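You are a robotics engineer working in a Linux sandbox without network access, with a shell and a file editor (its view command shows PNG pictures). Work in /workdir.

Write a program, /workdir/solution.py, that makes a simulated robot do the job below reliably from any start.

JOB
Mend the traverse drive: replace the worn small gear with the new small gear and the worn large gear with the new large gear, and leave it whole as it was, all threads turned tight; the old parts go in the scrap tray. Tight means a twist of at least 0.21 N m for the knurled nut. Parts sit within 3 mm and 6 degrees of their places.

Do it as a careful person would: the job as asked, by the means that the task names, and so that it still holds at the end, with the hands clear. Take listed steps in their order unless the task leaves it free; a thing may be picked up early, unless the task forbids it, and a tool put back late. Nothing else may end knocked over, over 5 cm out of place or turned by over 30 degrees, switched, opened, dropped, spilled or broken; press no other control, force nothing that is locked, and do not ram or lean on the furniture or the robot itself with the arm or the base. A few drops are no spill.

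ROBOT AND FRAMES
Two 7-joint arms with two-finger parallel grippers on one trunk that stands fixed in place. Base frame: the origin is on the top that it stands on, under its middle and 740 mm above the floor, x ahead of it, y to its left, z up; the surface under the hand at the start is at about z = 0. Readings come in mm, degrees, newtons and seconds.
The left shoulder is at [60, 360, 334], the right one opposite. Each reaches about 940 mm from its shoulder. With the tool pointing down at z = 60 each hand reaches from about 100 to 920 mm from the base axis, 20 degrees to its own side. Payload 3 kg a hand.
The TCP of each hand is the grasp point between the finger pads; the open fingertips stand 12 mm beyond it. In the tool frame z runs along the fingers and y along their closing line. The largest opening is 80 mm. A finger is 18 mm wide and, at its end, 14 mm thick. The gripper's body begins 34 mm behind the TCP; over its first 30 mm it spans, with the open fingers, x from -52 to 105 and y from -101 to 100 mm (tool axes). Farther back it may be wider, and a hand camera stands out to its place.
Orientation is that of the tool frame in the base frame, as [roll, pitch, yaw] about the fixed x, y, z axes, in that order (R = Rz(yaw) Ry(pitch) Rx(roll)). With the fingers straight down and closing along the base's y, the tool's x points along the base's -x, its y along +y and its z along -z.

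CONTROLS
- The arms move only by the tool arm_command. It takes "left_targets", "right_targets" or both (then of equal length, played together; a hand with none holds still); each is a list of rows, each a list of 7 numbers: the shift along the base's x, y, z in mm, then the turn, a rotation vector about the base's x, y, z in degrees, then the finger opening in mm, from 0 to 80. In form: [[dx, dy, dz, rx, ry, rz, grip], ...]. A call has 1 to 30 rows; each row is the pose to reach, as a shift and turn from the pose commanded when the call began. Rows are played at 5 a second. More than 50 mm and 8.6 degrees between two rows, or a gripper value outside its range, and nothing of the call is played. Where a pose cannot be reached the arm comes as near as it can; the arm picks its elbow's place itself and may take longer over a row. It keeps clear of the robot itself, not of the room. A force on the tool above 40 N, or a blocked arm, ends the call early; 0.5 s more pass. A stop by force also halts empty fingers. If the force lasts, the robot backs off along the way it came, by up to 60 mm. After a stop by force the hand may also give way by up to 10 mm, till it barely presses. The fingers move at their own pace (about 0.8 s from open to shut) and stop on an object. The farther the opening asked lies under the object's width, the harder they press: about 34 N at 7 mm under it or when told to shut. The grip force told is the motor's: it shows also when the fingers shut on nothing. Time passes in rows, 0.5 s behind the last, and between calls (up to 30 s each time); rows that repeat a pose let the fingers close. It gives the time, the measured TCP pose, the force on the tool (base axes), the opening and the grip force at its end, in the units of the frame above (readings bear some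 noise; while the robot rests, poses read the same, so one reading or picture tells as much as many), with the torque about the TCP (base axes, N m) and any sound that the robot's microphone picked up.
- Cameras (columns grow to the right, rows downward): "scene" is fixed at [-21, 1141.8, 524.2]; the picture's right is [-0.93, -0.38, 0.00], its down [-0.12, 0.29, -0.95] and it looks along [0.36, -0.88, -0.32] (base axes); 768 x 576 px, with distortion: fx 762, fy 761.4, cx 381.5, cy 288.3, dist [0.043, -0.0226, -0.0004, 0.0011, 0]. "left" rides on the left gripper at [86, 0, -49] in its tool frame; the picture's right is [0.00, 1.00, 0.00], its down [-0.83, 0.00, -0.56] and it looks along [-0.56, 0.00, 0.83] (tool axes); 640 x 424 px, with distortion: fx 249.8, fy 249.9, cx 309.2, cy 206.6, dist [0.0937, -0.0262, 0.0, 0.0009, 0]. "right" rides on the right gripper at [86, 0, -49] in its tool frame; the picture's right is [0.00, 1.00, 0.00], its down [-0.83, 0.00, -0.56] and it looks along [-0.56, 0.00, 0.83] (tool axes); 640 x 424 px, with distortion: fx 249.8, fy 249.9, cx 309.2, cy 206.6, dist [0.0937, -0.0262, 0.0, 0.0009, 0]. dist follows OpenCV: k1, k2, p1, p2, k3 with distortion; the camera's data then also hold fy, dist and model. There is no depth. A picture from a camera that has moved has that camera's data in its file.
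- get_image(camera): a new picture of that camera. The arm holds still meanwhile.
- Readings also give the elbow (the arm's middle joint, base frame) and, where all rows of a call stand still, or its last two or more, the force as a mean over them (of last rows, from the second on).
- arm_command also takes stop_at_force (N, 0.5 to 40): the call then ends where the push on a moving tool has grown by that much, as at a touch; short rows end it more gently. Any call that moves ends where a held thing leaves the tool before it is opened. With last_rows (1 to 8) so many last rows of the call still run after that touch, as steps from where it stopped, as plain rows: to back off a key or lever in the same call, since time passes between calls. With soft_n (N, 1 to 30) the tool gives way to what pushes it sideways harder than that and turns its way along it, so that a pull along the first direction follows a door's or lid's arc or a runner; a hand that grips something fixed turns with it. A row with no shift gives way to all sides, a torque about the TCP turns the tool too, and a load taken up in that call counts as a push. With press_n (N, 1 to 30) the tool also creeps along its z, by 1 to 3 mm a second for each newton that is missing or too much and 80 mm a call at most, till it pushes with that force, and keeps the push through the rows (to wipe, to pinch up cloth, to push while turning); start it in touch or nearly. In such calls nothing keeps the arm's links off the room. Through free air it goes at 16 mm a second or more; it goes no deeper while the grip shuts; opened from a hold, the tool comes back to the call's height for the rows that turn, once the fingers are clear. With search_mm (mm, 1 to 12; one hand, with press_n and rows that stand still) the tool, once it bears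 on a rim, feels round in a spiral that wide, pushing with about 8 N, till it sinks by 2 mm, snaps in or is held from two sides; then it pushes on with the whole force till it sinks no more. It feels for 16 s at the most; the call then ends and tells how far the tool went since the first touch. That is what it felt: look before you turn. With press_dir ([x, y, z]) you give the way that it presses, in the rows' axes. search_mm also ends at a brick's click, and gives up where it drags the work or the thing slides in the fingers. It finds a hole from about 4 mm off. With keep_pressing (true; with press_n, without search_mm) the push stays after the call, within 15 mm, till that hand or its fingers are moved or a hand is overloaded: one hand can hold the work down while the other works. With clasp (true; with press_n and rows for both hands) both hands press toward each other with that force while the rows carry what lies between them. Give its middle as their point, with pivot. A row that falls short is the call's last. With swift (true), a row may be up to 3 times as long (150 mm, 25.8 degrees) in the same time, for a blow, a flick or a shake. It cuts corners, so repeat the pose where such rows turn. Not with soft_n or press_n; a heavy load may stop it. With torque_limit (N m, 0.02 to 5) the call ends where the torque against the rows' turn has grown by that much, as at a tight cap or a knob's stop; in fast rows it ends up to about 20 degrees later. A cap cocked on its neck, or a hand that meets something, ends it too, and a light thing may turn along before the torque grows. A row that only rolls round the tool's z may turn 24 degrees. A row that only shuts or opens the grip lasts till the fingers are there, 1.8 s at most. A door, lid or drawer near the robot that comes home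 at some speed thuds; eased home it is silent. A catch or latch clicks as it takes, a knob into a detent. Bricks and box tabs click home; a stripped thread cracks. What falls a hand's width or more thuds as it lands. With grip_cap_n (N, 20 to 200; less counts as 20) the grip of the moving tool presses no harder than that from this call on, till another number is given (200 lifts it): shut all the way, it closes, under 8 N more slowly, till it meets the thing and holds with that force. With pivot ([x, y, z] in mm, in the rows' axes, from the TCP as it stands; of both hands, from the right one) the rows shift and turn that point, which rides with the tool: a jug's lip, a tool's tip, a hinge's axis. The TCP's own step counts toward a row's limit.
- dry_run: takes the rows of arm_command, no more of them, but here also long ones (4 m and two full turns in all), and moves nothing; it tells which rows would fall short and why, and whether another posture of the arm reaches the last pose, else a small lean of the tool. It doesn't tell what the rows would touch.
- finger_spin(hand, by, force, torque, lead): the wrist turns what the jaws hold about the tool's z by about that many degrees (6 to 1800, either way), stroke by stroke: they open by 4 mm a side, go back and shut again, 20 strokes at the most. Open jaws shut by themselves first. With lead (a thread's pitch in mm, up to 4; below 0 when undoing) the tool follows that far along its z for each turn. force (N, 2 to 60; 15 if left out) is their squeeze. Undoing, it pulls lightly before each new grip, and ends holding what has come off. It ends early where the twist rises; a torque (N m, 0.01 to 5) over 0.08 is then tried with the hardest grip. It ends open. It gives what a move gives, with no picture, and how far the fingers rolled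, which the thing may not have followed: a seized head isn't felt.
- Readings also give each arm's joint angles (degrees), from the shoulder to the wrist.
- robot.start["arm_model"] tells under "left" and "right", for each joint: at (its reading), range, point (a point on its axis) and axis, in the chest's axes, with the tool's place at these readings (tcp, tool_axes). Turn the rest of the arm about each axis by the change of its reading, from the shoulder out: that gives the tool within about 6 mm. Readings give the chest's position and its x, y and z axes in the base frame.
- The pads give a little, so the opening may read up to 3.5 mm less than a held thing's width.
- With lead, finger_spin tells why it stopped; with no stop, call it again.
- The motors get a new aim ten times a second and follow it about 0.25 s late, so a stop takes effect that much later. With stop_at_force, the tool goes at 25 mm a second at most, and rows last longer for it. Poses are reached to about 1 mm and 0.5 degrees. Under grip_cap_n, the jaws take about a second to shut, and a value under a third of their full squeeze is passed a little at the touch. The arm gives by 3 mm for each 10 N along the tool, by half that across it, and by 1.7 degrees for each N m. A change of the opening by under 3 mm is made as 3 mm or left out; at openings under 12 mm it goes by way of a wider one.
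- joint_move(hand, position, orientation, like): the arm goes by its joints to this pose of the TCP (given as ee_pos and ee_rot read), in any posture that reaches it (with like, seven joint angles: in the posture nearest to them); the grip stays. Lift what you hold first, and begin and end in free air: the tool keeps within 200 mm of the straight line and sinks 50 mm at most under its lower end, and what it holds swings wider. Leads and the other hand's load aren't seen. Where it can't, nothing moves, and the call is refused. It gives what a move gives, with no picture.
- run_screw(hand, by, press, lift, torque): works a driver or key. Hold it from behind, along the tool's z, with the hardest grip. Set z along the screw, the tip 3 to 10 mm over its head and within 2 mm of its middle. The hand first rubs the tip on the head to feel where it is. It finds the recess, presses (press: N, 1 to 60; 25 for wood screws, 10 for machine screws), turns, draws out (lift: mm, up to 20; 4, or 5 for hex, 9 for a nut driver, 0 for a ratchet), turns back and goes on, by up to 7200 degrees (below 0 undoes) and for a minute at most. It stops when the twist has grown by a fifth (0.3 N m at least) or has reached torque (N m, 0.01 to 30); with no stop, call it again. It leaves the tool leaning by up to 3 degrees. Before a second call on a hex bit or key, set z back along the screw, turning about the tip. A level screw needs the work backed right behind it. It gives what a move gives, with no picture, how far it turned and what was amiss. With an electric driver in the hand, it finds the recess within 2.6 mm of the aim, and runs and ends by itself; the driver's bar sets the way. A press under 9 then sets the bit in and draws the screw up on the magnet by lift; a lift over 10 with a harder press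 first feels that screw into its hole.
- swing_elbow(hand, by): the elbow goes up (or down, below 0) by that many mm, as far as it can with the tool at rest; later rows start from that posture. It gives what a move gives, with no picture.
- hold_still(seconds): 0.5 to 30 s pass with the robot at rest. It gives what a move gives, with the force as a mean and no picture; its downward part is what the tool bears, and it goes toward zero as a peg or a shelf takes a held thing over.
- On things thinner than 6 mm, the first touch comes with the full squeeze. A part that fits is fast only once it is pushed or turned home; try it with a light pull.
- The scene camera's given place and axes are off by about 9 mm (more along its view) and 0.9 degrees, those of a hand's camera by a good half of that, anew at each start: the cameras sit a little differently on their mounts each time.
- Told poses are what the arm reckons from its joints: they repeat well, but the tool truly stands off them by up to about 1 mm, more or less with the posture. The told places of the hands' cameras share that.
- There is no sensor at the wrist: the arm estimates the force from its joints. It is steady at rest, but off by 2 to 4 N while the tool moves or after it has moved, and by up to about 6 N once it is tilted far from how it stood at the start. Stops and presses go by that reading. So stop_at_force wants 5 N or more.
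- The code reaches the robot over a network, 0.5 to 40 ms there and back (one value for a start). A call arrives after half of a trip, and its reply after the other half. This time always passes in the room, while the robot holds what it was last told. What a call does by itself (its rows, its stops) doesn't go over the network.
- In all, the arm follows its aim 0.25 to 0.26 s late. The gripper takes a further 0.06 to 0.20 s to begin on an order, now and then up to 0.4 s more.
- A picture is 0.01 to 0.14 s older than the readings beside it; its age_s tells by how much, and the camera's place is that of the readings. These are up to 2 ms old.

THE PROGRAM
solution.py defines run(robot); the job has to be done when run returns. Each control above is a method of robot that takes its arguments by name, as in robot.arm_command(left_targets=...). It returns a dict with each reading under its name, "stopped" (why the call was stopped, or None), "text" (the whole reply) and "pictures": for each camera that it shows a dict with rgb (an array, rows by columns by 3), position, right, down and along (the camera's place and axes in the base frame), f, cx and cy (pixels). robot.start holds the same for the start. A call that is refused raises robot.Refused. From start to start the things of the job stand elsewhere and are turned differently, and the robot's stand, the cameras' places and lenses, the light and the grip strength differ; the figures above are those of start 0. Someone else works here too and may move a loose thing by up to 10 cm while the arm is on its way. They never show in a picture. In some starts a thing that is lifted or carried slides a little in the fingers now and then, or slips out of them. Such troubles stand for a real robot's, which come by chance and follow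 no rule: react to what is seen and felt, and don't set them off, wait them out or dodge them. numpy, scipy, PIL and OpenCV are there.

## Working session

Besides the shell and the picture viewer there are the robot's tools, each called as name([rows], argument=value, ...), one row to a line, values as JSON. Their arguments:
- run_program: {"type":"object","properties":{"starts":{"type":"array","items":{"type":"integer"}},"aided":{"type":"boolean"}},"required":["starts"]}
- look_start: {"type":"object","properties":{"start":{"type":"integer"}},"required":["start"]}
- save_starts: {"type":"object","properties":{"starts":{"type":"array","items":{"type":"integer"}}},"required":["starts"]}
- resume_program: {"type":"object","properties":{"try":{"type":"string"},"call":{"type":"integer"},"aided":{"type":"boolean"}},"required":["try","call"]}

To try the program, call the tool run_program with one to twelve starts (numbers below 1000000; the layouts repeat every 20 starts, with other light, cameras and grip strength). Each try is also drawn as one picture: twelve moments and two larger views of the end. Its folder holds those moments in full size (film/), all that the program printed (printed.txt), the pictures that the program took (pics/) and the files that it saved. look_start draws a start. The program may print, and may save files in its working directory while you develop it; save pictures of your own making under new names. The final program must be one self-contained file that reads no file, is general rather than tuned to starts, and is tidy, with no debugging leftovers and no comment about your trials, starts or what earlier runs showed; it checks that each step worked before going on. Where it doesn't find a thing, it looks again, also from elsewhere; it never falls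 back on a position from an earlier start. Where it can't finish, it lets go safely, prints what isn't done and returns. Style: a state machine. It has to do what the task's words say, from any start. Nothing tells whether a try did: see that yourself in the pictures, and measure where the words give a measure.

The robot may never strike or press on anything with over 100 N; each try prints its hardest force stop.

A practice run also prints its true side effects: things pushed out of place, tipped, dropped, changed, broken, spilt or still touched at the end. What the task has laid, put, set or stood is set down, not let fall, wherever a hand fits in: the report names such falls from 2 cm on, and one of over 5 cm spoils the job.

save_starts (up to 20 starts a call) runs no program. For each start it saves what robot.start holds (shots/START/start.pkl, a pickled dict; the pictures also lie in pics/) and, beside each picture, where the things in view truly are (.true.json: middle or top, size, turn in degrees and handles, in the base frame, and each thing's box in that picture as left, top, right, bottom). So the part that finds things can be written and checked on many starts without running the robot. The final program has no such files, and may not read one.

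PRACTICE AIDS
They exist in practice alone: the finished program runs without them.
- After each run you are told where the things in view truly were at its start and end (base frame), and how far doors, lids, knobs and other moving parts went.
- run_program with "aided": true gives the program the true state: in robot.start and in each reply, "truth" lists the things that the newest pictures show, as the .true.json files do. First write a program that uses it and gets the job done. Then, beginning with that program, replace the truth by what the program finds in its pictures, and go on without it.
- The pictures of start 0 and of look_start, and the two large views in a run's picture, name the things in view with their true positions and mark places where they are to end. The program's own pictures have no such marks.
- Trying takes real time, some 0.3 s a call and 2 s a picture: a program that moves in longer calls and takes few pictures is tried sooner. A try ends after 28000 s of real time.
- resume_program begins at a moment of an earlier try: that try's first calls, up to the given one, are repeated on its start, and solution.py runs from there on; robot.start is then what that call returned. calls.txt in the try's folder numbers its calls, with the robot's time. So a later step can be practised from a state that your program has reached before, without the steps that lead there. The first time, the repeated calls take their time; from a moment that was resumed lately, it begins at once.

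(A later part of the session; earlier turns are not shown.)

```bash
cd /workdir; cat src/c_parts.py src/d_find.py src/e_bench.py
```

```text
# ---------------------------------------------------------------- the things
# The drive's frame lies on the table under its middle, with y toward the pinion's end.

STUD_Y, SMALL_Y, LARGE_Y, PINION_Y = 94.0, 11.7, -34.5, 46.0
GEAR_Z, BRIDGE_Z, NUT_Z = 18.0, 44.0, 51.0  # where the undersides rest
SHAFT_TOP, STUD_TOP, THREAD_PITCH = 52.0, 66.0, 1.25

PLATE = Shape(
    [Box((-48, 48), (-122, 122), (0, 13.5)), Cylinder(16, (18, 28), y=PINION_Y), Cylinder(8, (28, 42), y=PINION_Y)]
    + [Cylinder(4, (14, SHAFT_TOP - 2), y=y) for y in (SMALL_Y, LARGE_Y, PINION_Y)]
    + [solid for y in (STUD_Y, -STUD_Y) for solid in (Cylinder(11, (14, 44), y=y), Cylinder(4, (44, STUD_TOP), y=y))],
    [circle(5, 14.5, "grey", x, y, count=12) for x in (-36, 36) for y in (-107.9, 107.9)]
    + [rectangle((-44, -28), (59.9, 79.9), 14.5, "yellow"),
       rectangle((-47.8, 47.8), (-121.7, 121.7), 11, "teal", count=10, weight=0.3, outline=True)],
    [Patch(np.array([[x, y, 14] for x in (-43, 43) for y in range(-96, 49, 16)], float), "teal"),
     Patch(ring(4, 14, -36, 70, 4), "yellow"), Patch(frame((-58, 58), (-132, 132), 7), "teal", -0.5)])

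TRAY = Shape(
    [Box((s * 87, s * 95), (-75, 75), (0, 35)) for s in (-1, 1)]
    + [Box((-95, 95), (s * 67, s * 75), (0, 35)) for s in (-1, 1)],
    patches=[Patch(frame((-92, 92), (-72, 72), 35), "red"), Patch(frame((-92, 92), (-72, 72), 2), "red"),
             Patch(frame((-101, 101), (-81, 81), 35), "red", -0.5), Patch(frame((-101, 101), (-81, 81), 0), "red", -0.5)])
TRAY_FLOOR = 4.0

BOARD = Shape(
    [Box((-85, 85), (-50, 50), (0, 12)), Cylinder(3.5, (12, 24), x=-40), Cylinder(3.5, (12, 24), x=40)],
    patches=[Patch(frame((-82, 82), (-47, 47), 12), "wood"), Patch(frame((-88, 88), (-53, 53), 12), "wood", -0.5)])

LEAFLET_LEAN = Pose(R=turn([0, 27, 0]))  # its frame lies at the middle of its foot, with x behind it
LEAFLET = Shape(
    [Placed(Box((0, 6), (-210, 210), (0, 300)), LEAFLET_LEAN), Box((0, 193), (-210, 210), (0, 4)),
     Box((135, 193), (-210, 210), (0, 265))],
    patches=[Patch(LEAFLET_LEAN([[0, y, 9] for y in range(-200, 201, 25)]
                                + [[0, y, z] for y in (-202, 202) for z in range(30, 151, 20)]), "white"),
             Patch(np.array([[-9, y, 0] for y in range(-200, 201, 25)], float), "white", -1),
             Patch(LEAFLET_LEAN([[0, y, z] for y in (-220, 220) for z in range(10, 131, 20)]), "white", -1)])


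@dataclass
class Kind:
    """A sort of part. Its frame lies at the middle of its underside."""
    shape: Shape
    colour: str
    radius: float  # of the coloured disc by which it is spotted
    grip: tuple  # where the TCP goes
    width: float  # between the jaws
    is_round: bool = True


def gear_kind(root, colour, channel):
    solids = [Cylinder(root - 0.5, (0, 9.7)), Cylinder(root + 4, (0, 7)), Cylinder(9.3, (9.7, 23))]
    edges = [circle(4.25, 23.3, channel, count=16, hole=True, weight=2), circle(9.75, 23.3, channel),
             circle(root, 10, channel, count=48)]
    return Kind(Shape(solids, edges, [Patch(ring(root - 3.5, 10), colour), Patch(ring(7, 23.3, count=6), colour)]),
                colour, root + 1, (0, 0, 24), 19.0)


NEW_SMALL, NEW_LARGE = (gear_kind(root, "white", "light") for root in (17.7, 23.6))
WORN_SMALL, WORN_LARGE = (gear_kind(root, "brown", "yellow") for root in (17.7, 23.6))

NUT = Kind(
    Shape([Cylinder(14.5, (5, 15)), Cylinder(9, (0, 5))],
          [circle(14.9, 15.4, "red", count=32, outline=True), circle(4.7, 16, "red", count=16, hole=True)],
          [Patch(ring(10, 16), "red")]),
    "red", 15.0, (0, 0, 15), 29.0)

KNOB_Y = -11.5
BRIDGE = Kind(
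    Shape([Box((-16, 16), (-110, 110), (0, 6.8)), Box((-9, 9), (KNOB_Y - 10, KNOB_Y + 10), (7, 26))],
          [circle(4.6, 7.35, "light", y=y, count=12, hole=True) for y in (SMALL_Y, LARGE_Y, PINION_Y, STUD_Y, -STUD_Y)]
          + [rectangle((-13.9, 13.9), (60.3, 77.9), 7.35, "yellow"),
             rectangle((-16.2, 16.2), (-110, 110), 7.35, "light", count=10, weight=0.5)],
          [Patch(ring(6, 7, y=69, count=8), "yellow"), Patch(frame((-12, 12), (-106, 106), 7), "table", -0.5),
           Patch(frame((-22, 22), (-116, 116), 3), "table", 0.25)]),
    "yellow", 9.0, (0, KNOB_Y, 22), 20.0, is_round=False)


def finger_shape(opening):
    """The two fingers, in the tool's frame."""
    inner = opening / 2
    return Shape([Box((-half, half), (s * (inner + near), s * (inner + far)), zs) for s in (-1, 1)
                  for half, near, far, zs in ((9, -1, 14, (-10, 12)), (10, 7, 20, (-24, -8)), (11, 10, 27, (-45, -22)))])


GRIPPER_BODY = Shape([Box((-56, 109), (-105, 105), (-125, -31)), Cylinder(75, (-330, -125))])


# ---------------------------------------------------------------- finding things


def match(shape, views, guess, reach, yaws):
    """Lays a shape's colour patches over views, near a guessed pose. Gives the best pose and a score up to 1."""
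    centre, yaws, best = guess.p, guess.yaw + np.array(yaws, float), -1.0
    yaw_step = yaws[1] - yaws[0] if len(yaws) > 1 else 0.0
    count = int(np.clip(reach / 4, 4, 12))
    for _ in range(3):
        steps = np.linspace(-reach, reach, 2 * count + 1)
        places = centre + np.array([[x, y, 0] for x in steps for y in steps])
        turns = np.array([yawed(yaw) for yaw in yaws])
        scores, seen = np.zeros((2, len(yaws), len(places)))
        for patch in shape.patches:
            points = np.einsum("tij,pj->tpi", turns, patch.points)[:, None] + places[:, None]
            for view in views:
                pixels = view.project(points)
                shown = view.shows(pixels)
                scores += patch.weight * np.sum(shown * (2 * view.sample(view.mask(patch.colour), pixels) - 1), -1)
                seen += abs(patch.weight) * shown.sum(-1)
        scores /= max(seen.max(), 0.5 * sum(abs(patch.weight) * len(patch.points) for patch in shape.patches))
        k, j = np.unravel_index(scores.argmax(), scores.shape)
        centre, yaw, best = places[j], yaws[k], float(scores.max())
        reach, count, yaw_step = 1.4 * reach / count, 4, yaw_step / 3
        yaws = yaw + yaw_step * np.arange(-3, 4)
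    return Pose(centre, yawed(yaw)), best


def blobs(view, colour, z, areas):
    """The middles of the blobs of a colour whose area at that height lies in a span."""
    mask = cv2.morphologyEx(view.mask(colour).astype(np.uint8), cv2.MORPH_OPEN, np.ones((3, 3), np.uint8))
    mask = cv2.morphologyEx(mask & (view.hidden == 0), cv2.MORPH_CLOSE, np.ones((9, 9), np.uint8))
    _, _, stats, middles = cv2.connectedComponentsWithStats(mask)
    for area, middle in zip(stats[1:, cv2.CC_STAT_AREA], middles[1:]):
        point = view.on_plane(middle, z)
        if areas[0] < area / view.scale_at(point) ** 2 < areas[1] and on_bench(point):
            yield point


def on_bench(point):
    return -20 < point[0] < 780 and abs(point[1]) < 640


def locate(shape, views, colour, z, areas, reach, yaws, least=0.4):
    """The pose of a large thing that stands on the table, or None."""
    seeds = []
    for point in (point for view in views for point in blobs(view, colour, z, areas)):
        if all(apart(point, seed) > reach / 2 for seed in seeds):
            seeds.append(point)
    found = [match(shape, views, Pose([*seed[:2], 0]), reach, yaws) for seed in seeds]
    pose, score = max(found, key=lambda entry: entry[1], default=(None, 0))
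    return pose if score > least else None


def coloured_share(shape, pose, view):
    """The share of a shape's patches in sight that have their colour."""
    hits = []
    for patch in (patch for patch in shape.patches if patch.weight > 0.5):
        pixels = view.project(pose(patch.points))
        hits += list(view.sample(view.mask(patch.colour), pixels)[view.shows(pixels)])
    return float(np.mean(hits)) if len(hits) > 2 else 0.0


def discs(view, kind):
    """The pixels at the middle of the patches that have about a part's colour and size."""
    mask = view.mask(kind.colour).astype(np.uint8) & (view.hidden == 0)
    outlines, _ = cv2.findContours(cv2.morphologyEx(mask, cv2.MORPH_CLOSE, np.ones((3, 3), np.uint8)),
                                   cv2.RETR_EXTERNAL, cv2.CHAIN_APPROX_SIMPLE)
    depth = cv2.distanceTransform(cv2.drawContours(mask, outlines, -1, 1, cv2.FILLED), cv2.DIST_L2, 5)
    for _ in range(12):
        row, column = np.unravel_index(depth.argmax(), depth.shape)
        pixels = float(depth[row, column])
        if pixels < 3:
            return
        cv2.circle(depth, (int(column), int(row)), int(1.7 * pixels) + 1, 0, cv2.FILLED)
        point = view.on_plane((column, row), 12)
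        if 0.5 < pixels / view.scale_at(point) / kind.radius < 1.7 and on_bench(point):
            yield column, row


LEANS = [np.eye(3)] + [yawed(way) @ turn([0, tilt, 0]) @ yawed(-way)
                       for tilt, ways in ((15, 6), (28, 10)) for way in np.arange(ways) * 360 / ways]


def sightings(kind, view):
    """The poses at which a view seems to show a loose part, each with its share of agreeing edges."""
    found = []
    for pixel in discs(view, kind):
        if kind.is_round:
            seeds = [Pose(view.on_plane(pixel, z + 11) - 11 * lean[:, 2], lean)
                     for z, leans in ((0, LEANS[:1]), (13, LEANS[:1]), (9, LEANS[1:])) for lean in leans]
            seeds = sorted(seeds, key=lambda seed: -Trace(view, kind.shape, seed).slide(6))[:3]
        else:
            mark = view.on_plane(pixel, 7) * [1, 1, 0]
            ways = [Pose(mark - yawed(yaw) @ [0, 69, 0], yawed(yaw)) for yaw in range(0, 360, 20)]
            seeds = [max((match(kind.shape, [view], way, 14, (-7, 0, 7)) for way in ways), key=lambda m: m[1])[0]]
        fits = [fit(kind.shape, seed, [view], (15, 15, 6, 10, 10, 0 if kind.is_round else 5), slide=6) for seed in seeds]
        pose, support = max(fits, key=lambda entry: entry[1] - entry[0].tilt / 400)
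        found.append((pose, support * min(1.0, coloured_share(kind.shape, pose, view) / 0.6)))
    return sorted(found, key=lambda entry: -entry[1])


# ---------------------------------------------------------------- what is known of the bench


class Place(Enum):
    MOUNTED = auto()
    STARTED = auto()  # a nut on its thread, not tight
    HELD = auto()
    LOOSE = auto()
    SCRAPPED = auto()


@dataclass(eq=False)
class Part:
    name: str
    kind: Kind
    seat: Pose  # in the drive's frame
    place: Place
    pose: Pose = None  # where it was last seen, when off the drive


TRUNK = Shape([Cylinder(50, (0, 70)), Cylinder(38, (70, 450))])


class Bench:
    def __init__(self):
        self.drive = self.tray = self.board = self.leaflet = None
        self.overviews, self.taken_spots = [], []
        self.nuts = [Part(f"nut at the {end} end", NUT, Pose([0, y, NUT_Z]), Place.MOUNTED)
                     for end, y in (("far", -STUD_Y), ("pinion's", STUD_Y))]
        self.bridge = Part("bridge", BRIDGE, Pose([0, 0, BRIDGE_Z]), Place.MOUNTED)
        self.worn = [Part("worn small gear", WORN_SMALL, Pose([0, SMALL_Y, GEAR_Z]), Place.MOUNTED),
                     Part("worn large gear", WORN_LARGE, Pose([0, LARGE_Y, GEAR_Z]), Place.MOUNTED)]
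        self.new = [Part("new small gear", NEW_SMALL, Pose([0, SMALL_Y, GEAR_Z]), Place.LOOSE),
                    Part("new large gear", NEW_LARGE, Pose([0, LARGE_Y, GEAR_Z]), Place.LOOSE)]
        self.parts = [*self.nuts, self.bridge, *self.worn, *self.new]

    def assembly(self, but=None):
        """The drive as it now stands."""
        return PLATE.joined((part.kind.shape, part.seat) for part in self.parts
                            if part.place is Place.MOUNTED and part is not but)

    def lying(self, but=None):
        return [part for part in self.parts
                if part.place in (Place.LOOSE, Place.SCRAPPED) and part.pose and part is not but]

    def obstacles(self, but=None):
        """Points on everything that a hand has to keep off."""
        things = [(TRUNK, Pose()), (self.assembly(but), self.drive), (TRAY, self.tray), (BOARD, self.board),
                  (LEAFLET, self.leaflet)] + [(part.kind.shape, part.pose) for part in self.lying(but)]
        return np.vstack([pose(shape.skin(14.0 if shape is LEAFLET else 8.0)) for shape, pose in things if pose])

    def uncluttered(self, view, kind=None):
        """A view without the things whose colours could be taken for a part's."""
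        things = [(LEAFLET, self.leaflet), (TRAY, self.tray if kind is NUT else None)]
        return view.without([(shape, pose) for shape, pose in things if pose])

    def read_overviews(self):
        """Finds the large things in the overviews."""
        self.leaflet = locate(LEAFLET, self.overviews, "white", 30, (8e3, 3e5), 220, range(-45, 46, 6)) or self.leaflet
        views = [self.uncluttered(view) for view in self.overviews]
        self.drive = self.drive or locate(PLATE, views, "teal", 14, (3e3, 3e4), 45, range(0, 360, 10))
        self.tray = locate(TRAY, views, "red", 20, (8e3, 6e4), 50, range(0, 180, 10))
        self.board = locate(BOARD, views, "wood", 12, (6e3, 25e3), 40, range(0, 180, 10))

    def spot(self, part, views, least):
        """The poses at which the views show a loose part, the likeliest first."""
        others = [other.pose if other.place is not Place.MOUNTED else self.drive * other.seat for other in self.parts
                  if other is not part and other.kind.colour == part.kind.colour and other.place is not Place.HELD]
        found = sorted((entry for view in views for entry in sightings(part.kind, self.uncluttered(view, part.kind))),
                       key=lambda entry: -entry[1])
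        poses = []
        for pose, support in found:
            if support > least and all(apart(pose.p, known.p) > 20 for known in others + poses if known):
                poses.append(pose)
        return poses

    def bare(self, points):
        """Which points of the table the overviews show bare."""
        bare = np.zeros(points.shape[:-1], bool)
        for view in self.overviews:
            pixels = view.project(points)
            bare |= view.shows(pixels) & (view.sample(view.mask("table"), pixels) > 0.5)
        return bare

    def free_spots(self, kind):
        """Poses on the bare table with room all round for a part."""
        places = np.array([[x, y, 0] for x in range(100, 581, 20) for y in range(-340, 441, 20)], float)
        taken = np.vstack([self.obstacles(), *self.taken_spots])
        nearest = cKDTree(taken[taken[:, 2] < 40, :2])
        spots = []
        for yaw in (0,) if kind.is_round else self.drive.yaw + np.arange(-90, 91, 30):
            points = places[:, None] + footprint(kind) @ yawed(yaw).T
            free = self.bare(points).all(1) & (nearest.query(points[..., :2])[0].min(1) > 15)
            spots += [Pose(place, yawed(yaw)) for place in places[free]]
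        return spots

    def tray_spots(self):
        return [self.tray * Pose([x, y, TRAY_FLOOR]) for x in range(-52, 53, 13) for y in range(-32, 33, 16)]


def footprint(kind):
    """Points of the table that have to be bare for a part to be put there."""
    if kind.is_round:
        return np.vstack([ring(kind.radius + 16, 0, count=16), ring(kind.radius / 2, 0, count=6)])
    return np.array([[x, y, 0] for x in (-28, 0, 28) for y in range(-125, 126, 25)], float)
```

```bash
cd /workdir; cat src/f_hand.py
```

```text
# ---------------------------------------------------------------- the hands

CARRY_Z, HIGH_Z = 100.0, 335.0  # of the TCP: a held part clears the drive; the hand clears everything
CAMERA_AT, CAMERA_AXIS = np.array([86.0, 0, -49]), np.array([-0.56, 0, 0.83])
WRIST_MIDDLE = -45.0  # of the last joint's range


class Setback(Exception):
    """A step did not go as it should."""


class Hand:
    def __init__(self, robot, side, readings):
        self.robot, self.side, self.readings = robot, side, readings
        self.sign = 1 if side == "left" else -1
        self.shoulder = np.array([60, 360 * self.sign, 0.0])
        self.opening = 80.0
        self.mount = Pose()
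        self.drive = None  # the drive's pose as this arm reckons it
        self.part = self.hold = None  # what it holds, and that part's pose in the tool's frame

    def call(self, control, **arguments):
        reply = getattr(self.robot, control)(**arguments)
        self.readings.update({name: value for name, value in reply.items() if name.startswith(("left_", "right_"))})
        return reply

    @property
    def pose(self):
        return tool_pose(self.readings, self.side)

    @property
    def width(self):
        return self.readings[self.side + "_grip_width"]

    def look(self):
        picture = self.call("get_image", camera=self.side)["pictures"][self.side]
        return View(picture, self.pose, self.width, self.mount)

    def past_load(self, view):
        """A view without what the hand holds."""
        return view.without([(self.part.kind.shape, view.tool * self.hold)], margin=6) if self.part else view

    # Planning.

    def azimuth(self, point):
        return bearing(point - self.shoulder)

    def heading_for(self, point, wrist):
        """The heading that puts the last joint at about that angle."""
        return 180 + self.azimuth(point) + self.sign * wrist

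    def stretch(self, point):
        """How awkward it is to work at a point; 0 is easy."""
        reach = apart(point, self.shoulder)
        return (max(440 - reach, 0) / 70) ** 2 + (max(reach - 620, 0) / 80) ** 2

    def strain(self, tool):
        """How awkward a pose is; 0 is easy."""
        wrist = wrap(self.sign * (heading_of(tool.R) - self.heading_for(tool.p, WRIST_MIDDLE)))
        return self.stretch(tool.p - 200 * tool.axis) + (max(abs(wrist) - 100, 0) / 30) ** 2

    def shape(self, opening=None, hold=None):
        """The room that the hand takes, in the tool's frame."""
        others = [(finger_shape(self.width if opening is None else opening), Pose())]
        return GRIPPER_BODY.joined(others + ([(self.part.kind.shape, hold)] if hold else []))

    def sweep(self, waypoints, step, degrees):
        """Poses through the waypoints, leg by leg, with the wrist turned whichever way stays in its range."""
        legs, start, wrist = [], self.pose, self.readings[self.side + "_joint angles"][6]
        for goal in waypoints:
            twist = wrap(heading_of(goal.R) - heading_of(start.R))
            wrist += self.sign * (twist - wrap(self.azimuth(goal.p) - self.azimuth(start.p)))
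            if abs(wrist - WRIST_MIDDLE) > 180 and abs(twist) > 1:
                unwind = 360 * np.sign(wrist - WRIST_MIDDLE)
                twist, wrist = twist - self.sign * unwind, wrist - unwind
            swing = rotvec_of(yawed(-twist) @ goal.R @ start.R.T)
            count = max(np.linalg.norm(goal.p - start.p) / step, np.hypot(twist, np.linalg.norm(swing)) / degrees)
            if count > 0.01:
                legs.append([Pose(start.p + (goal.p - start.p) * s, yawed(twist * s) @ turn(swing * s) @ start.R)
                             for s in np.linspace(0, 1, int(count) + 2)[1:]])
                start = goal
        return legs

    def rows(self, poses):
        now = self.pose
        rows = [[*(pose.p - now.p), *rotvec_of(pose.R @ now.R.T), self.opening] for pose in poses]
        return {self.side + "_targets": np.array(rows).tolist()}

    def can_follow(self, waypoints):
        poses = sum(self.sweep(waypoints, 150, 45), [])
        return not poses or "fall short" not in self.call("dry_run", **self.rows(poses[:30]))["text"]

    def routes(self, goal, middle):
        """Ways to a pose, the plainest first."""
        for z in (CARRY_Z, 170):
            start, end = (pose.at_height(max(pose.p[2], z)) for pose in (self.pose, goal))
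            yield [start, end, goal]
            yield [start, Pose(start.p, end.R), end, goal]
            yield [start, Pose(end.p, start.R), end, goal]
            yield [start, Pose(middle + z * UP, start.R), Pose(middle + z * UP, end.R), end, goal]
        yield [self.pose.at_height(HIGH_Z), goal.at_height(HIGH_Z), goal]

    def travel(self, goal, bench, then=()):
        """Goes to a pose by a clear way from whose end the poses in then are in reach. Tells if there was one."""
        shape, obstacles = self.shape(hold=self.hold), bench.obstacles()
        needed = min(6.0, *(clearance(shape, pose, obstacles) - 0.5 for pose in (self.pose, goal)))
        clear = (route for route in self.routes(goal, bench.drive.p)
                 if all(clearance(shape, pose, obstacles) > needed for leg in self.sweep(route, 20, 10) for pose in leg))
        for route in itertools.islice(clear, 3):
            if self.can_follow([*route, *then]):
                self.go(*route)
                return True
        return False

    # Moving.

    def play(self, poses, **options):
        """Plays poses as rows. Gives the reason if the arm stopped."""
        for first in range(0, len(poses), 30):
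            batch = poses[first:first + 30]
            stopped = self.call("arm_command", **self.rows(batch), **options)["stopped"]
            if self.part and not self.grips(self.part.kind):
                raise Setback(f"the {self.part.name} slipped out of the fingers")
            if stopped:
                return stopped
            if "press_n" not in options and np.linalg.norm(self.pose.p - batch[-1].p) > 9:
                raise Setback(f"the {self.side} arm fell short")
        return None

    def go(self, *waypoints, step=35.0):
        stopped = self.play([pose for leg in self.sweep(waypoints, step, 7.5) for pose in leg + leg[-1:]])
        if stopped:
            raise Setback(f"the {self.side} arm was stopped: {stopped}")

    def settle(self, goal):
        """Comes to a nearby pose as exactly as the arm can."""
        for _ in range(3):
            now = self.pose
            if np.linalg.norm(goal.p - now.p) < 0.3 and np.linalg.norm(rotvec_of(goal.R @ now.R.T)) < 0.25:
                return
            self.go(goal, step=12.0)

    def feel_to(self, goal, force):
        """Goes slowly to a pose, or till the tool touches. Gives the way that is left, along the move."""
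        way = goal.p - self.pose.p
        way /= max(np.linalg.norm(way), 1e-9)
        left = float((goal.p - self.pose.p) @ way)
        for _ in range(4):
            touched = self.play(sum(self.sweep([goal], 4.0, 4.0), []), stop_at_force=force)
            before, left = left, float((goal.p - self.pose.p) @ way)
            if not touched or before - left < 2.5 or left < 2.5:
                break
        return left

    def rise(self, by, way=UP):
        self.go(self.pose.shifted(by * way), step=6.0)

    def set_fingers(self, opening):
        self.opening = float(np.clip(opening, 0, 80))
        if abs(self.opening - self.width) > 1.5:
            self.call("arm_command", **self.rows([self.pose]))

    def grips(self, kind):
        return kind.width - 4.5 < self.width < kind.width + 3

    def take(self, part, pose):
        """Shuts the fingers on a part that lies at a pose."""
        self.set_fingers(part.kind.width - 7)
        self.call("arm_command", **self.rows([self.pose] * 2))
        if not self.grips(part.kind):
            raise Setback(f"the fingers missed the {part.name}")
        self.part, self.hold, part.place = part, self.pose.inv() * pose, Place.HELD
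        self.hold.p[1] = self.hold.p[1] - self.hold(part.kind.grip)[1]

    def let_go(self, place):
        """Opens the fingers on the held part, which is then in that place."""
        part, part_pose = self.part, self.pose * self.hold
        self.part = self.hold = None
        part.place, part.pose = place, part_pose
        self.set_fingers(part.kind.width + FINGER_PLAY)
        self.call("arm_command", **self.rows([self.pose]))

    def check_hold(self):
        """Measures how the held part sits in the fingers. Gives the view."""
        view, kind = self.look(), self.part.kind
        spread = (3, 0.6, 3, 0.7, 5, 0 if kind.is_round else 0.7)
        hold, support = fit(kind.shape, self.hold, [view.from_tool()], spread, slide=4.5)
        if support < 0.7:
            for swing in (0, -12, 12, -25, 25, -40, 40):
                seed = Pose(R=turn([0, swing, 0])) * self.hold
                other, its_support = fit(kind.shape, seed, [view.from_tool()], spread, slide=15)
                if its_support > support + 0.08:
                    hold, support = other, its_support
        if support > 0.4:
            self.hold = hold
        return view

    def tool_for(self, target, heading):
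        """The tool's pose that puts the held part at a pose; a round part's own turn follows from the heading."""
        if not self.part.kind.is_round:
            return target * self.hold.inv()
        upright = pointing_down(heading)
        axes = leaning_to(upright @ self.hold.axis).T @ upright
        return Pose(target.p - axes @ self.hold.p, axes)

    def gate(self):
        return Pose([410, 400 * self.sign, HIGH_Z], pointing_down(180))

    def rest(self):
        return Pose([230, 700 * self.sign, HIGH_Z], pointing_down(180 + 20 * self.sign))


FINGER_PLAY = 16.0  # how much wider than a part the jaws stand


def clearance(shape, tool, obstacles):
    """How far a hand at a pose is from the table and the obstacles, up to 20 mm."""
    near = obstacles[np.sum((obstacles - tool(np.array([25.0, 0, -120]))) ** 2, 1) < 260 ** 2]
    gap = shape.distance(tool.inv()(near)).min() if len(near) else 20.0
    return float(min(gap, tool(shape.skin(200.0))[:, 2].min() + 1.0, 20.0))


def grasp_pose(kind, pose, heading, tilt):
    """The tool's pose on a part; a tilted hand grips higher, so that the fingers' corners stay as high."""
    lift = max(12 * np.cos(np.radians(tilt)) + 9 * abs(np.sin(np.radians(tilt))) - 12, 0)
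    base = leaning_to(pose.axis) if kind.is_round else pose.R
    return Pose(pose(kind.grip) + lift * pose.axis, base @ pointing_down(heading, tilt))
```

```bash
cd /workdir; cat src/g_job.py; cat dev/hooks.py; cat build.sh
```

```text
# ---------------------------------------------------------------- the job

HOVER = 45.0  # from which a hand comes down on a part
TIGHT_TORQUE = 0.3  # N m
MOST_SETBACKS = 8  # for one step

STATIONS = (  # for the overviews: x, y on the hand's own side, tilt; a later round looks from elsewhere
    {"left": ((380, 330, 30), (380, 60, 30), (430, 130, 0)), "right": ((380, 240, 30), (430, 180, 0))},
    {"left": ((470, 420, 30), (330, 120, 38), (480, 0, 15)), "right": ((470, 340, 25), (330, 60, 38))})


class State(Enum):
    SURVEY = auto()
    CALIBRATE = auto()
    CHOOSE = auto()
    UNSCREW = auto()
    PULL_OFF = auto()
    FIND = auto()
    PICK_UP = auto()
    PUT_ASIDE = auto()
    SCRAP = auto()
    SEAT = auto()
    START_NUT = auto()
    TIGHTEN = auto()
    INSPECT = auto()
    RECOVER = auto()
    GIVE_UP = auto()
    DONE = auto()


class Mender:
    """The state machine. Each state is the method of its name, which gives the next state."""

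    def __init__(self, robot):
        self.robot, self.bench = robot, Bench()
        readings = dict(robot.hold_still(seconds=0.5))
        self.hands = [Hand(robot, side, readings) for side in ("left", "right")]
        self.hand = None  # the one at work; the other rests
        bench = self.bench
        self.steps = ([(part, Place.LOOSE) for part in (*bench.nuts, bench.bridge)]
                      + [(part, Place.SCRAPPED) for part in bench.worn]
                      + [(part, Place.MOUNTED) for part in (*bench.new, bench.bridge, *bench.nuts[::-1])])
        self.setbacks = self.surveys = 0
        self.tried = []  # the grasps of this step

    @property
    def part(self):
        return self.steps[0][0]

    def run(self):
        state = State.SURVEY
        while state is not State.DONE:
            try:
                state = self.enter(state)
            except (Setback, self.robot.Refused) as trouble:
                print(f"{state.name}: {trouble}")
                self.setbacks += 1
                state = State.RECOVER if self.setbacks <= MOST_SETBACKS else State.GIVE_UP

    def enter(self, state):
        return getattr(self, state.name.lower())()

    # Shared moves.

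    def use(self, hand):
        """Brings a hand to work, after the other has gone to rest."""
        if hand is self.hand:
            return hand
        if self.hand:
            self.withdraw()
        self.hand = hand
        hand.go(hand.gate())
        return hand

    def withdraw(self):
        hand = self.hand
        if hand.pose.p[2] > 280 or not hand.travel(hand.gate(), self.bench):
            hand.go(hand.pose.at_height(HIGH_Z), hand.gate())
        hand.go(hand.rest())
        hand.call("swing_elbow", hand=hand.side, by=200)
        self.hand = None

    def reach(self, options, what, opening=None):
        """Goes to the best option that is in reach, and gives its key. An option is (cost, hand, poses, key).

        The hand goes to the first of the poses; the others have to be in reach from there.
        """
        options = sorted(options, key=lambda option: option[0] + 0.7 * (option[1] is not self.hand))
        for hand in dict.fromkeys(option[1] for option in options):
            self.use(hand)
            if opening:
                hand.set_fingers(opening)
            for _, _, poses, key in [option for option in options if option[1] is hand][:30]:
                if hand.travel(poses[0], self.bench, then=poses[1:]):
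                    return key
        raise Setback(f"no hand reaches {what}")

    def roomy(self, options, opening, but=None, loaded=False):
        """The easiest of the options whose poses are clear, with the cost of a tight fit added."""
        obstacles, kept = self.bench.obstacles(but), []
        shapes = {hand: hand.shape(opening, hand.hold if loaded else None) for hand in {option[1] for option in options}}
        for cost, hand, poses, key in sorted(options, key=lambda option: option[0]):
            if sum(option[1] is hand for option in kept) < 60:
                gap = clearance(shapes[hand], poses[-1], obstacles)
                if gap > 0.5 and all(clearance(shapes[hand], pose, obstacles) > 0.5 for pose in poses[:-1]):
                    kept.append((cost + 3 / gap, hand, poses, key))
        return kept

    def look_at(self, point, distance, hands=None):
        options = []
        for hand, heading, tilt in itertools.product(hands or self.hands, range(0, 360, 30), (10, 30, 50)):
            axes = pointing_down(heading, tilt)
            tool = Pose(point - axes @ (CAMERA_AT + distance * CAMERA_AXIS), axes)
            twist = abs(wrap(heading - heading_of(hand.pose.R)))
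            options.append((hand.strain(tool) + tilt / 40 + twist / 300, hand, [tool], None))
        self.reach(self.roomy(options, 60), "a place to look from", opening=60)
        return self.hand.look()

    def seat_of(self, part, view):
        """The pose of a part's seat, with the drive's place checked in a view from close by."""
        hand = self.hand
        drive, support = fit(self.bench.assembly(), hand.drive, [hand.past_load(view)], (0.4, 0.4, 0, 0, 0, 0.15))
        return (drive if support > 0.4 and apart(drive.p, hand.drive.p) < 2.5 else hand.drive) * part.seat

    def over_seat(self, part, hands, headings):
        """Brings an open hand over a part on the drive. Gives the heading."""
        kind, options = part.kind, []
        for hand, heading in itertools.product(hands, headings):
            tool = grasp_pose(kind, hand.drive * part.seat, heading, 0)
            cost = hand.strain(tool) + (hand.stretch(self.bench.tray.p) / 3 if part in self.bench.worn else 0)
            options.append((cost + self.blame(hand, heading), hand, [tool.shifted(HOVER * UP), tool], heading))
        opening = kind.width + FINGER_PLAY
        heading = self.reach(self.roomy(options, opening, but=part), f"the {part.name}", opening)
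        self.tried.append((self.hand, heading))
        return heading

    def blame(self, hand, heading):
        """The cost of trying again what has been tried."""
        return sum(0.5 + 1.5 * (abs(wrap(heading - before)) < 20) for used, before in self.tried if used is hand)

    def come_down(self, grasp, way=UP):
        hand = self.hand
        hand.settle(grasp.shifted(way * ((hand.pose.p - grasp.p) @ way)))
        if hand.feel_to(grasp, 8) > 2.5:
            raise Setback(f"the fingers met something on the way down to the {self.part.name}")

    def nut_hand(self, nut):
        return min(self.hands, key=lambda hand: hand.stretch((hand.drive * nut.seat).p))

    def nut_height(self, seat, expected):
        """How far the nut on a stud stands above its seat, or None."""
        view = self.hand.look()
        fits = [fit(NUT.shape, seat.shifted(z * UP), [view], (0.3, 0.3, 4, 0, 0, 0), slide=4.5) for z in expected]
        pose, support = max(fits, key=lambda entry: entry[1])
        return pose.p[2] - seat.p[2] if support > 0.45 else None

    def onto_nut(self):
        """Brings the open fingers round the nut on its stud. Gives its seat and its height above that."""
        hand = self.nut_hand(self.part)
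        stud = (hand.drive * self.part.seat).p
        heading = self.over_seat(self.part, [hand], [hand.heading_for(stud, WRIST_MIDDLE + d) for d in (0, -50, 50)])
        seat = self.seat_of(self.part, hand.look())
        height = self.nut_height(seat, (0, 4, 8))
        if height is None:
            self.part.place, self.part.pose = Place.LOOSE, seat
            raise Setback(f"the {self.part.name} is not on its stud")
        self.come_down(grasp_pose(NUT, seat.shifted(max(height, 0) * UP), heading, 0))
        return seat, height

    def spin(self, seat, height, **arguments):
        """Squares the open hand up on the nut and spins it. Gives why that stopped."""
        hand = self.hand
        hand.settle(grasp_pose(NUT, seat.shifted(max(height, 0.3) * UP), heading_of(hand.pose.R), 0))
        stopped = hand.call("finger_spin", hand=hand.side, **arguments)["stopped"] or ""
        hand.opening = min(hand.width, 80.0)
        return stopped

    def set_down(self, spots, place, check):
        """Puts the held part down at the best of the spots; check sees whether that is still free."""
        hand, kind = self.hand, self.part.kind
        options = []
        for spot in sorted(spots, key=lambda spot: self.spot_cost(spot, place))[:25]:
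            for heading in range(0, 360, 30) if kind.is_round else (0,):
                tool = hand.tool_for(spot, heading)
                twist = abs(wrap(heading_of(tool.R) - heading_of(hand.pose.R)))
                cost = self.spot_cost(spot, place) + hand.strain(tool) + twist / 200
                options.append((cost, hand, [tool.shifted(35 * UP), tool], (spot, heading)))
        spot, heading = self.reach(self.roomy(options, kind.width + FINGER_PLAY, loaded=True), "a place to put it")
        check(spot, hand.past_load(hand.check_hold()))
        tool = hand.tool_for(spot, heading)
        hand.settle(tool.at_height(hand.pose.p[2]))
        if hand.feel_to(tool.shifted(-4 * UP), 6) > 8:
            self.bench.taken_spots.append(spot(footprint(kind)))
            raise Setback(f"the {self.part.name} met something on the way down")
        hand.let_go(place)
        self.part.pose = Pose([*self.part.pose.p[:2], spot.p[2]], spot.R)
        hand.rise(HOVER)
        if coloured_share(kind.shape, self.part.pose, hand.look()) < 0.5:
            self.part.place = Place.LOOSE
            raise Setback(f"the {self.part.name} is not where it was put")

    def spot_cost(self, spot, place):
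        hand = self.hand
        cost = hand.stretch(spot.p) + apart(spot.p, hand.pose.p) / 200
        if place is Place.LOOSE:
            cost += apart(spot.p, self.bench.drive.p) / 200
        return cost

    # The states.

    def survey(self):
        """Looks the bench over from above."""
        if not self.surveys:
            for hand in self.hands:
                hand.go(hand.pose.at_height(max(hand.pose.p[2], HIGH_Z)))
            for self.hand in sorted(self.hands, key=lambda hand: -hand.sign * hand.pose.p[1]):
                self.withdraw()
        stations, self.surveys = STATIONS[self.surveys % len(STATIONS)], self.surveys + 1
        views = []
        for hand in sorted(self.hands, key=lambda hand: hand is not self.hand):
            self.use(hand)
            if hand.pose.p[2] < 280:
                hand.travel(hand.gate(), self.bench)
            for x, y, tilt in stations[hand.side]:
                hand.opening = 80.0
                hand.go(Pose([x, y * hand.sign, 305], pointing_down(180, tilt)))
                views.append((hand, hand.look()))
        self.overviews = views
        self.bench.overviews = [view for _, view in views]
        self.bench.read_overviews()
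        if not (self.bench.drive and self.bench.tray):
            raise Setback("the drive or the tray is not in sight")
        return State.CHOOSE

    def calibrate(self):
        """Finds from views round the drive how a hand's camera sits, and where that arm has the drive."""
        bench = self.bench
        hand = self.use(min((hand for hand in self.hands if not hand.drive), key=lambda hand: hand is not self.hand))
        views = []
        for wrist, along, z in ((55, 55, 135), (55, -55, 135), (-35, 0, 170), (-125, 0, 150)):
            axes = pointing_down(hand.heading_for(bench.drive.p, wrist), 10)
            if hand.travel(Pose(bench.drive([0, along, z + 10 * self.setbacks]) - 12 * axes[:, 0], axes), bench):
                views.append(hand.look())
        if len(views) < 3:
            raise Setback(f"the {hand.side} hand cannot look round the drive")
        mount, drive, quality = calibrate(bench.assembly(), bench.drive, views)
        if quality < 0.6:
            bench.drive = None
            raise Setback(f"the {hand.side} camera's views of the drive do not agree")
        hand.mount, hand.drive, bench.drive = mount, drive, drive
        for owner, view in self.overviews:
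            view.place_camera(owner.mount)
        if all(hand.drive for hand in self.hands):
            bench.read_overviews()
            for gear in bench.new:
                gear.pose = next(iter(bench.spot(gear, bench.overviews, 0.8)), None)
        return State.CHOOSE

    def choose(self):
        """Picks the state that brings the present step on."""
        if not (self.bench.drive and self.bench.tray):
            return State.SURVEY
        if not all(hand.drive for hand in self.hands):
            return State.CALIBRATE
        while self.steps and self.part.place is self.steps[0][1] and not self.setback_pending():
            self.steps.pop(0)
            self.setbacks, self.tried = 0, []
        if not self.steps:
            return State.INSPECT
        part, goal = self.steps[0]
        if part.place is Place.LOOSE:
            return State.FIND
        if part.place is Place.HELD:
            fitting = State.START_NUT if part.kind is NUT else State.SEAT
            return {Place.LOOSE: State.PUT_ASIDE, Place.SCRAPPED: State.SCRAP, Place.MOUNTED: fitting}[goal]
        if goal is Place.MOUNTED:
            return State.TIGHTEN
        return State.UNSCREW if part.kind is NUT else State.PULL_OFF

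    def setback_pending(self):
        return False

    def unscrew(self):
        seat, height = self.onto_nut()
        hand = self.hand
        for _ in range(7):
            stopped = self.spin(seat, height, by=-1800, force=30, torque=1.0, lead=-THREAD_PITCH)
            self.part.place = Place.STARTED
            if "come off" in stopped:
                hand.take(self.part, Pose(hand.pose([0, 0, 15])))
                hand.rise(25)
                return State.CHOOSE
            height = self.nut_height(seat, (height, hand.pose.p[2] - seat(NUT.grip)[2]))
            if height is None:
                raise Setback(f"the {self.part.name} is out of sight")
        raise Setback(f"the {self.part.name} does not come off")

    def pull_off(self):
        part = self.part
        heading = self.over_seat(part, self.hands, range(0, 360, 15) if part.kind.is_round else (0, 180))
        hand = self.hand
        seat = self.seat_of(part, hand.look())
        self.come_down(grasp_pose(part.kind, seat, heading, 0))
        hand.take(part, seat)
        hand.rise((SHAFT_TOP if part.kind.is_round else STUD_TOP) + 10 - seat.p[2])
        return State.CHOOSE

    def find(self):
        """Looks closely where a loose part was last seen, then more widely."""
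        part, bench = self.part, self.bench
        guess = part.pose or next(iter(bench.spot(part, bench.overviews, 0.7)), None)
        for distance in (180, 330, 180) if guess else ():
            point = guess(part.kind.grip) - 10 * UP
            seen = bench.spot(part, [self.look_at(point, distance)], 0.75)
            if seen:
                guess = part.pose = min(seen, key=lambda pose: apart(pose.p, guess.p))
                if distance == 180 and apart(guess(part.kind.grip), point) < 60:
                    return State.PICK_UP
        part.pose = None
        self.setbacks += 1
        print(f"FIND: the {part.name} is not in sight")
        return State.SURVEY if self.setbacks <= MOST_SETBACKS else State.GIVE_UP

    def pick_up(self):
        part, kind = self.part, self.part.kind
        goal = self.bench.tray if part in self.bench.worn else self.bench.drive * part.seat
        options = []
        for hand, heading, tilt in itertools.product(self.hands, range(0, 360, 15) if kind.is_round else (0, 180),
                                                     (0, 15, -15, 30, -30, 42, 52)):
            tool = grasp_pose(kind, part.pose, heading, tilt)
            cost = (hand.strain(tool) / (1 + abs(tilt) / 15) + hand.stretch(goal.p) / 2 + self.blame(hand, heading)
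                    + (4 + abs(tilt) / 12 if tilt else 0))
            options.append((cost, hand, [tool.shifted(HOVER * part.pose.axis), tool], (heading, tilt)))
        opening = kind.width + FINGER_PLAY
        heading, tilt = self.reach(self.roomy(options, opening, but=part), f"the {part.name}", opening)
        hand = self.hand
        self.tried.append((hand, heading))
        flat = part.pose.tilt < 5
        seed = Pose(part.pose.p, yawed(part.pose.yaw)) if flat else part.pose
        lean = 0 if flat else 3
        pose, support = fit(kind.shape, seed, [hand.look()], (3, 3, 1.5, lean, lean, 0 if kind.is_round else 2), slide=9)
        if support < 0.55:
            raise Setback(f"the {part.name} is no longer where it was")
        if flat and abs(pose.p[2]) < 3:
            pose = pose.at_height(0.0)
        part.pose = pose
        self.come_down(grasp_pose(kind, pose, heading, tilt), pose.axis)
        hand.take(part, pose)
        hand.rise(30, pose.axis)
        hand.check_hold()
        return State.PUT_ASIDE if tilt else State.CHOOSE

    def put_aside(self):
        def check(spot, view):
            pixels = view.project(spot(footprint(self.part.kind)))
            bare = view.sample(view.mask("table"), pixels)[view.shows(pixels)]
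            if len(bare) > 4 and bare.mean() < 0.85:
                self.bench.taken_spots.append(spot(footprint(self.part.kind)))
                raise Setback("the spot is no longer free")

        self.hand.check_hold()
        self.set_down(self.bench.free_spots(self.part.kind), Place.LOOSE, check)
        return State.CHOOSE

    def scrap(self):
        def check(_, view):
            tray, score = match(TRAY, [self.bench.uncluttered(view)], self.bench.tray, 120, range(-30, 31, 10))
            if score > 0.3 and apart(tray.p, self.bench.tray.p) > 15:
                self.bench.tray = tray
                raise Setback("the tray has moved")

        self.hand.check_hold()
        self.set_down(self.bench.tray_spots(), Place.SCRAPPED, check)
        return State.CHOOSE

    def over_with_load(self, headings, tip, turn_by=0):
        """Brings the held part just over the tips that it goes onto. Gives its seat and the tool's pose there."""
        hand, part = self.hand, self.part
        above = tip + 6 - part.seat.p[2]
        options = []
        for heading in headings:
            poses = [hand.tool_for((hand.drive * part.seat).shifted(z * UP), heading + twist)
                     for z, twist in ((above, 0), (above / 2, turn_by / 2), (0, turn_by))]
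            options.append((hand.strain(poses[0]), hand, poses, heading))
        options = self.roomy(options, part.kind.width + FINGER_PLAY)
        if not options:
            return None, None
        heading = self.reach(options, f"the seat of the {part.name}")
        seat = self.seat_of(part, hand.check_hold())
        home = hand.tool_for(seat, heading)
        hand.settle(home.shifted(above * UP))
        return seat, home

    def seat(self):
        """Slides a gear onto its shaft, or the bridge onto the studs."""
        hand, part, kind = self.hand, self.part, self.part.kind
        tip = SHAFT_TOP if kind.is_round else STUD_TOP
        seat, home = self.over_with_load(range(0, 360, 15) if kind.is_round else (0,), tip)
        if not seat:
            return State.PUT_ASIDE
        for _ in range(4):
            gap = hand.feel_to(hand.pose.at_height(home.p[2] - 2), 8) - 2
            if gap < 2:
                break
            if kind.is_round and gap < 15:
                now, axis = hand.pose, Pose((hand.pose * hand.hold).p)
                twists = (4, 8, 12, 8, 4, 0, -4, -8, -12, -8, -4, 0)
                hand.play([axis * Pose(R=yawed(twist)) * axis.inv() * now for twist in twists], press_n=4)
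            else:
                hand.play([hand.pose] * 2, press_n=10, search_mm=4)
        else:
            raise Setback(f"the {part.name} does not go home")
        hand.let_go(Place.MOUNTED)
        hand.rise(HOVER + 10)
        pose, support = fit(kind.shape, seat, [hand.look()], (0.3, 0.3, 4, 0, 0, 0), slide=4.5)
        print("seated", part.name, support, pose.p - seat.p)
        return State.CHOOSE

    def start_nut(self):
        """Sets a nut on its stud and gives it half a turn under a light push."""
        hand, part = self.hand, self.part
        middle = hand.heading_for((hand.drive * part.seat).p, WRIST_MIDDLE)
        seat, home = self.over_with_load([middle + 90 + d for d in (0, -20, 20)], STUD_TOP, turn_by=-180)
        if not seat:
            return State.PUT_ASIDE
        gap = hand.feel_to(home.shifted(4 * UP), 6) + 4
        if gap > 10.5:
            hand.play([hand.pose] * 2, press_n=8, search_mm=3)
        now, axis = hand.pose, Pose((hand.pose * hand.hold).p)
        hand.play([axis * Pose(R=yawed(-twist)) * axis.inv() * now for twist in np.arange(7.5, 181, 7.5)], press_n=5)
        if (hand.pose * hand.hold).p[2] - seat.p[2] > 11:
            raise Setback(f"the {part.name} does not find its thread")
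        hand.let_go(Place.STARTED)
        hand.rise(HOVER)
        return State.CHOOSE

    def tighten(self):
        seat, height = self.onto_nut()
        for _ in range(8):
            stopped = self.spin(seat, height, by=1080, force=20, torque=TIGHT_TORQUE, lead=THREAD_PITCH)
            height = self.nut_height(seat, (height, self.hand.pose.p[2] - seat(NUT.grip)[2]))
            if height is None:
                raise Setback(f"the {self.part.name} is out of sight")
            if "twist" in stopped and height < 1.2:
                self.part.place = Place.MOUNTED
                self.hand.set_fingers(NUT.width + FINGER_PLAY)
                self.hand.rise(HOVER)
                return State.CHOOSE
        raise Setback(f"the {self.part.name} does not get tight")

    def inspect(self):
        self.withdraw()
        print("The drive is mended.")
        return State.DONE

    def recover(self):
        """Backs the hand off and takes stock of what it holds."""
        hand = self.hand
        if hand and hand.part and not hand.grips(hand.part.kind):
            hand.let_go(Place.LOOSE)
            self.part.pose = Pose([*self.part.pose.p[:2], 0])
        if hand and not hand.part:
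            hand.set_fingers(max(hand.opening, self.part.kind.width + FINGER_PLAY))
        if hand and hand.pose.p[2] < CARRY_Z:
            hand.rise(CARRY_Z - hand.pose.p[2])
        return State.CHOOSE

    def give_up(self):
        for part, goal in self.steps:
            print(f"Not done: the {part.name} is not {goal.name.lower()}.")
        return State.DONE


def run(robot):
    Mender(robot).run()


# ---- dev hooks
import pickle as _pk, time as _time, traceback as _tb
_LOG=open('log.txt','w'); _N={'v':0,'c':0,'t':0.0,'truth':{}}
def _P(p): return None if p is None else f"({p.p[0]:.1f},{p.p[1]:.1f},{p.p[2]:.1f} h{heading_of(p.R) if p.R[2,2]<0 else p.yaw:.1f} t{min(p.tilt,180-p.tilt):.1f})"
def _log(*a): print(f"[{_N['t']:.0f} c{_N['c']}]",*a,file=_LOG,flush=True)
_print=print
def print(*a,**k):
    if 'file' in k: return _print(*a,**k)
    _log('PRINT',*a)
    if not str(a[0]).startswith('seated'): _print(*a)
_call=Hand.call
def _c(self,control,**k):
    r=_call(self,control,**k); _N['c']+=1; _N['t']=r.get('time_s',_N['t']); _N['last']=r
    for t in r.get('truth') or []:
        if 'centre' in t: _N['truth'][t['name']]=t
    ex=[l for l in r['text'].split('\n') if not l.startswith(('time_s','left_','right_','chest','left joints','right joints'))]
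    s=self.side
    if control=='dry_run':
        if 'fall short' in r['text']: _log('  dry short',r['text'][:160].replace('\n',' | '))
    elif control!='get_image':
        o={a:b for a,b in k.items() if not a.endswith('targets') and a!='hand'}
        _log('  ',control[:6],s[0],len(k.get(s+'_targets',[])),o or '',_P(self.pose),'F',r.get(s+'_wrist_force'),'w',self.width,'q',[int(v) for v in self.readings[s+'_joint angles']],*ex)
    return r
Hand.call=_c
_look=Hand.look
def _l(self):
    v=_look(self); r=_N['last']; _N['v']+=1; v.no=_N['v']
    rec={k:x for k,x in self.readings.items() if k!='pictures'}; rec.update(pic=r['pictures'][self.side],hand=self.side,truth=r.get('truth'),mount=(self.mount.p,self.mount.R),state=_N.get('state'),hold=self.hold and (self.hold.p,self.hold.R),part=self.part and self.part.name)
    _pk.dump(rec,open(f"v{_N['v']:03d}.pkl",'wb')); _log('  view',_N['v']); return v
Hand.look=_l
_enter=Mender.enter
def _e(self,state):
    _N['state']=state.name
    if state.name!='CHOOSE': _log('STATE',state.name,self.steps[0][0].name if self.steps else '')
    try: n=_enter(self,state)
    except (Setback,self.robot.Refused): raise
    except Exception: _log(_tb.format_exc()); raise
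    if state.name in('SURVEY','CALIBRATE'):
        b=self.bench; _log('  bench',*map(_P,(b.drive,b.tray,b.board,b.leaflet,b.new[0].pose,b.new[1].pose)),[(h.mount.p.round(1).tolist(),_P(h.drive)) for h in self.hands])
    if state.name in('FIND','PUT_ASIDE','SCRAP') and self.steps: _log('  part',_P(self.part.pose))
    return n
Mender.enter=_e
_fit=fit
def fit(shape,pose,views,spread,**k):
    r=_fit(shape,pose,views,spread,**k)
    if spread[0]<10: _log('  fit v%s'%getattr(views[0],'no',''),len(shape.edges),_P(pose),'->',_P(r[0]),'d',(r[0].p-pose.p).round(2).tolist(),'r',rotvec_of(r[0].R@pose.R.T).round(1).tolist(),'s %.2f'%r[1])
    return r
_cal=calibrate
def calibrate(*a):
    r=_cal(*a); _log('  calib q %.2f'%r[2]); return r
_sight=sightings
def sightings(kind,view):
    r=_sight(kind,view); _log('  sight v%s'%getattr(view,'no',''),[(_P(p),round(float(s),2)) for p,s in r[:3]]); return r
#!/bin/sh
cd /workdir
if [ "$1" = final ]; then cat src/*.py > solution.py; else cat src/*.py dev/hooks.py $1 > solution.py; fi
python -m py_compile solution.py && wc -l solution.py
```

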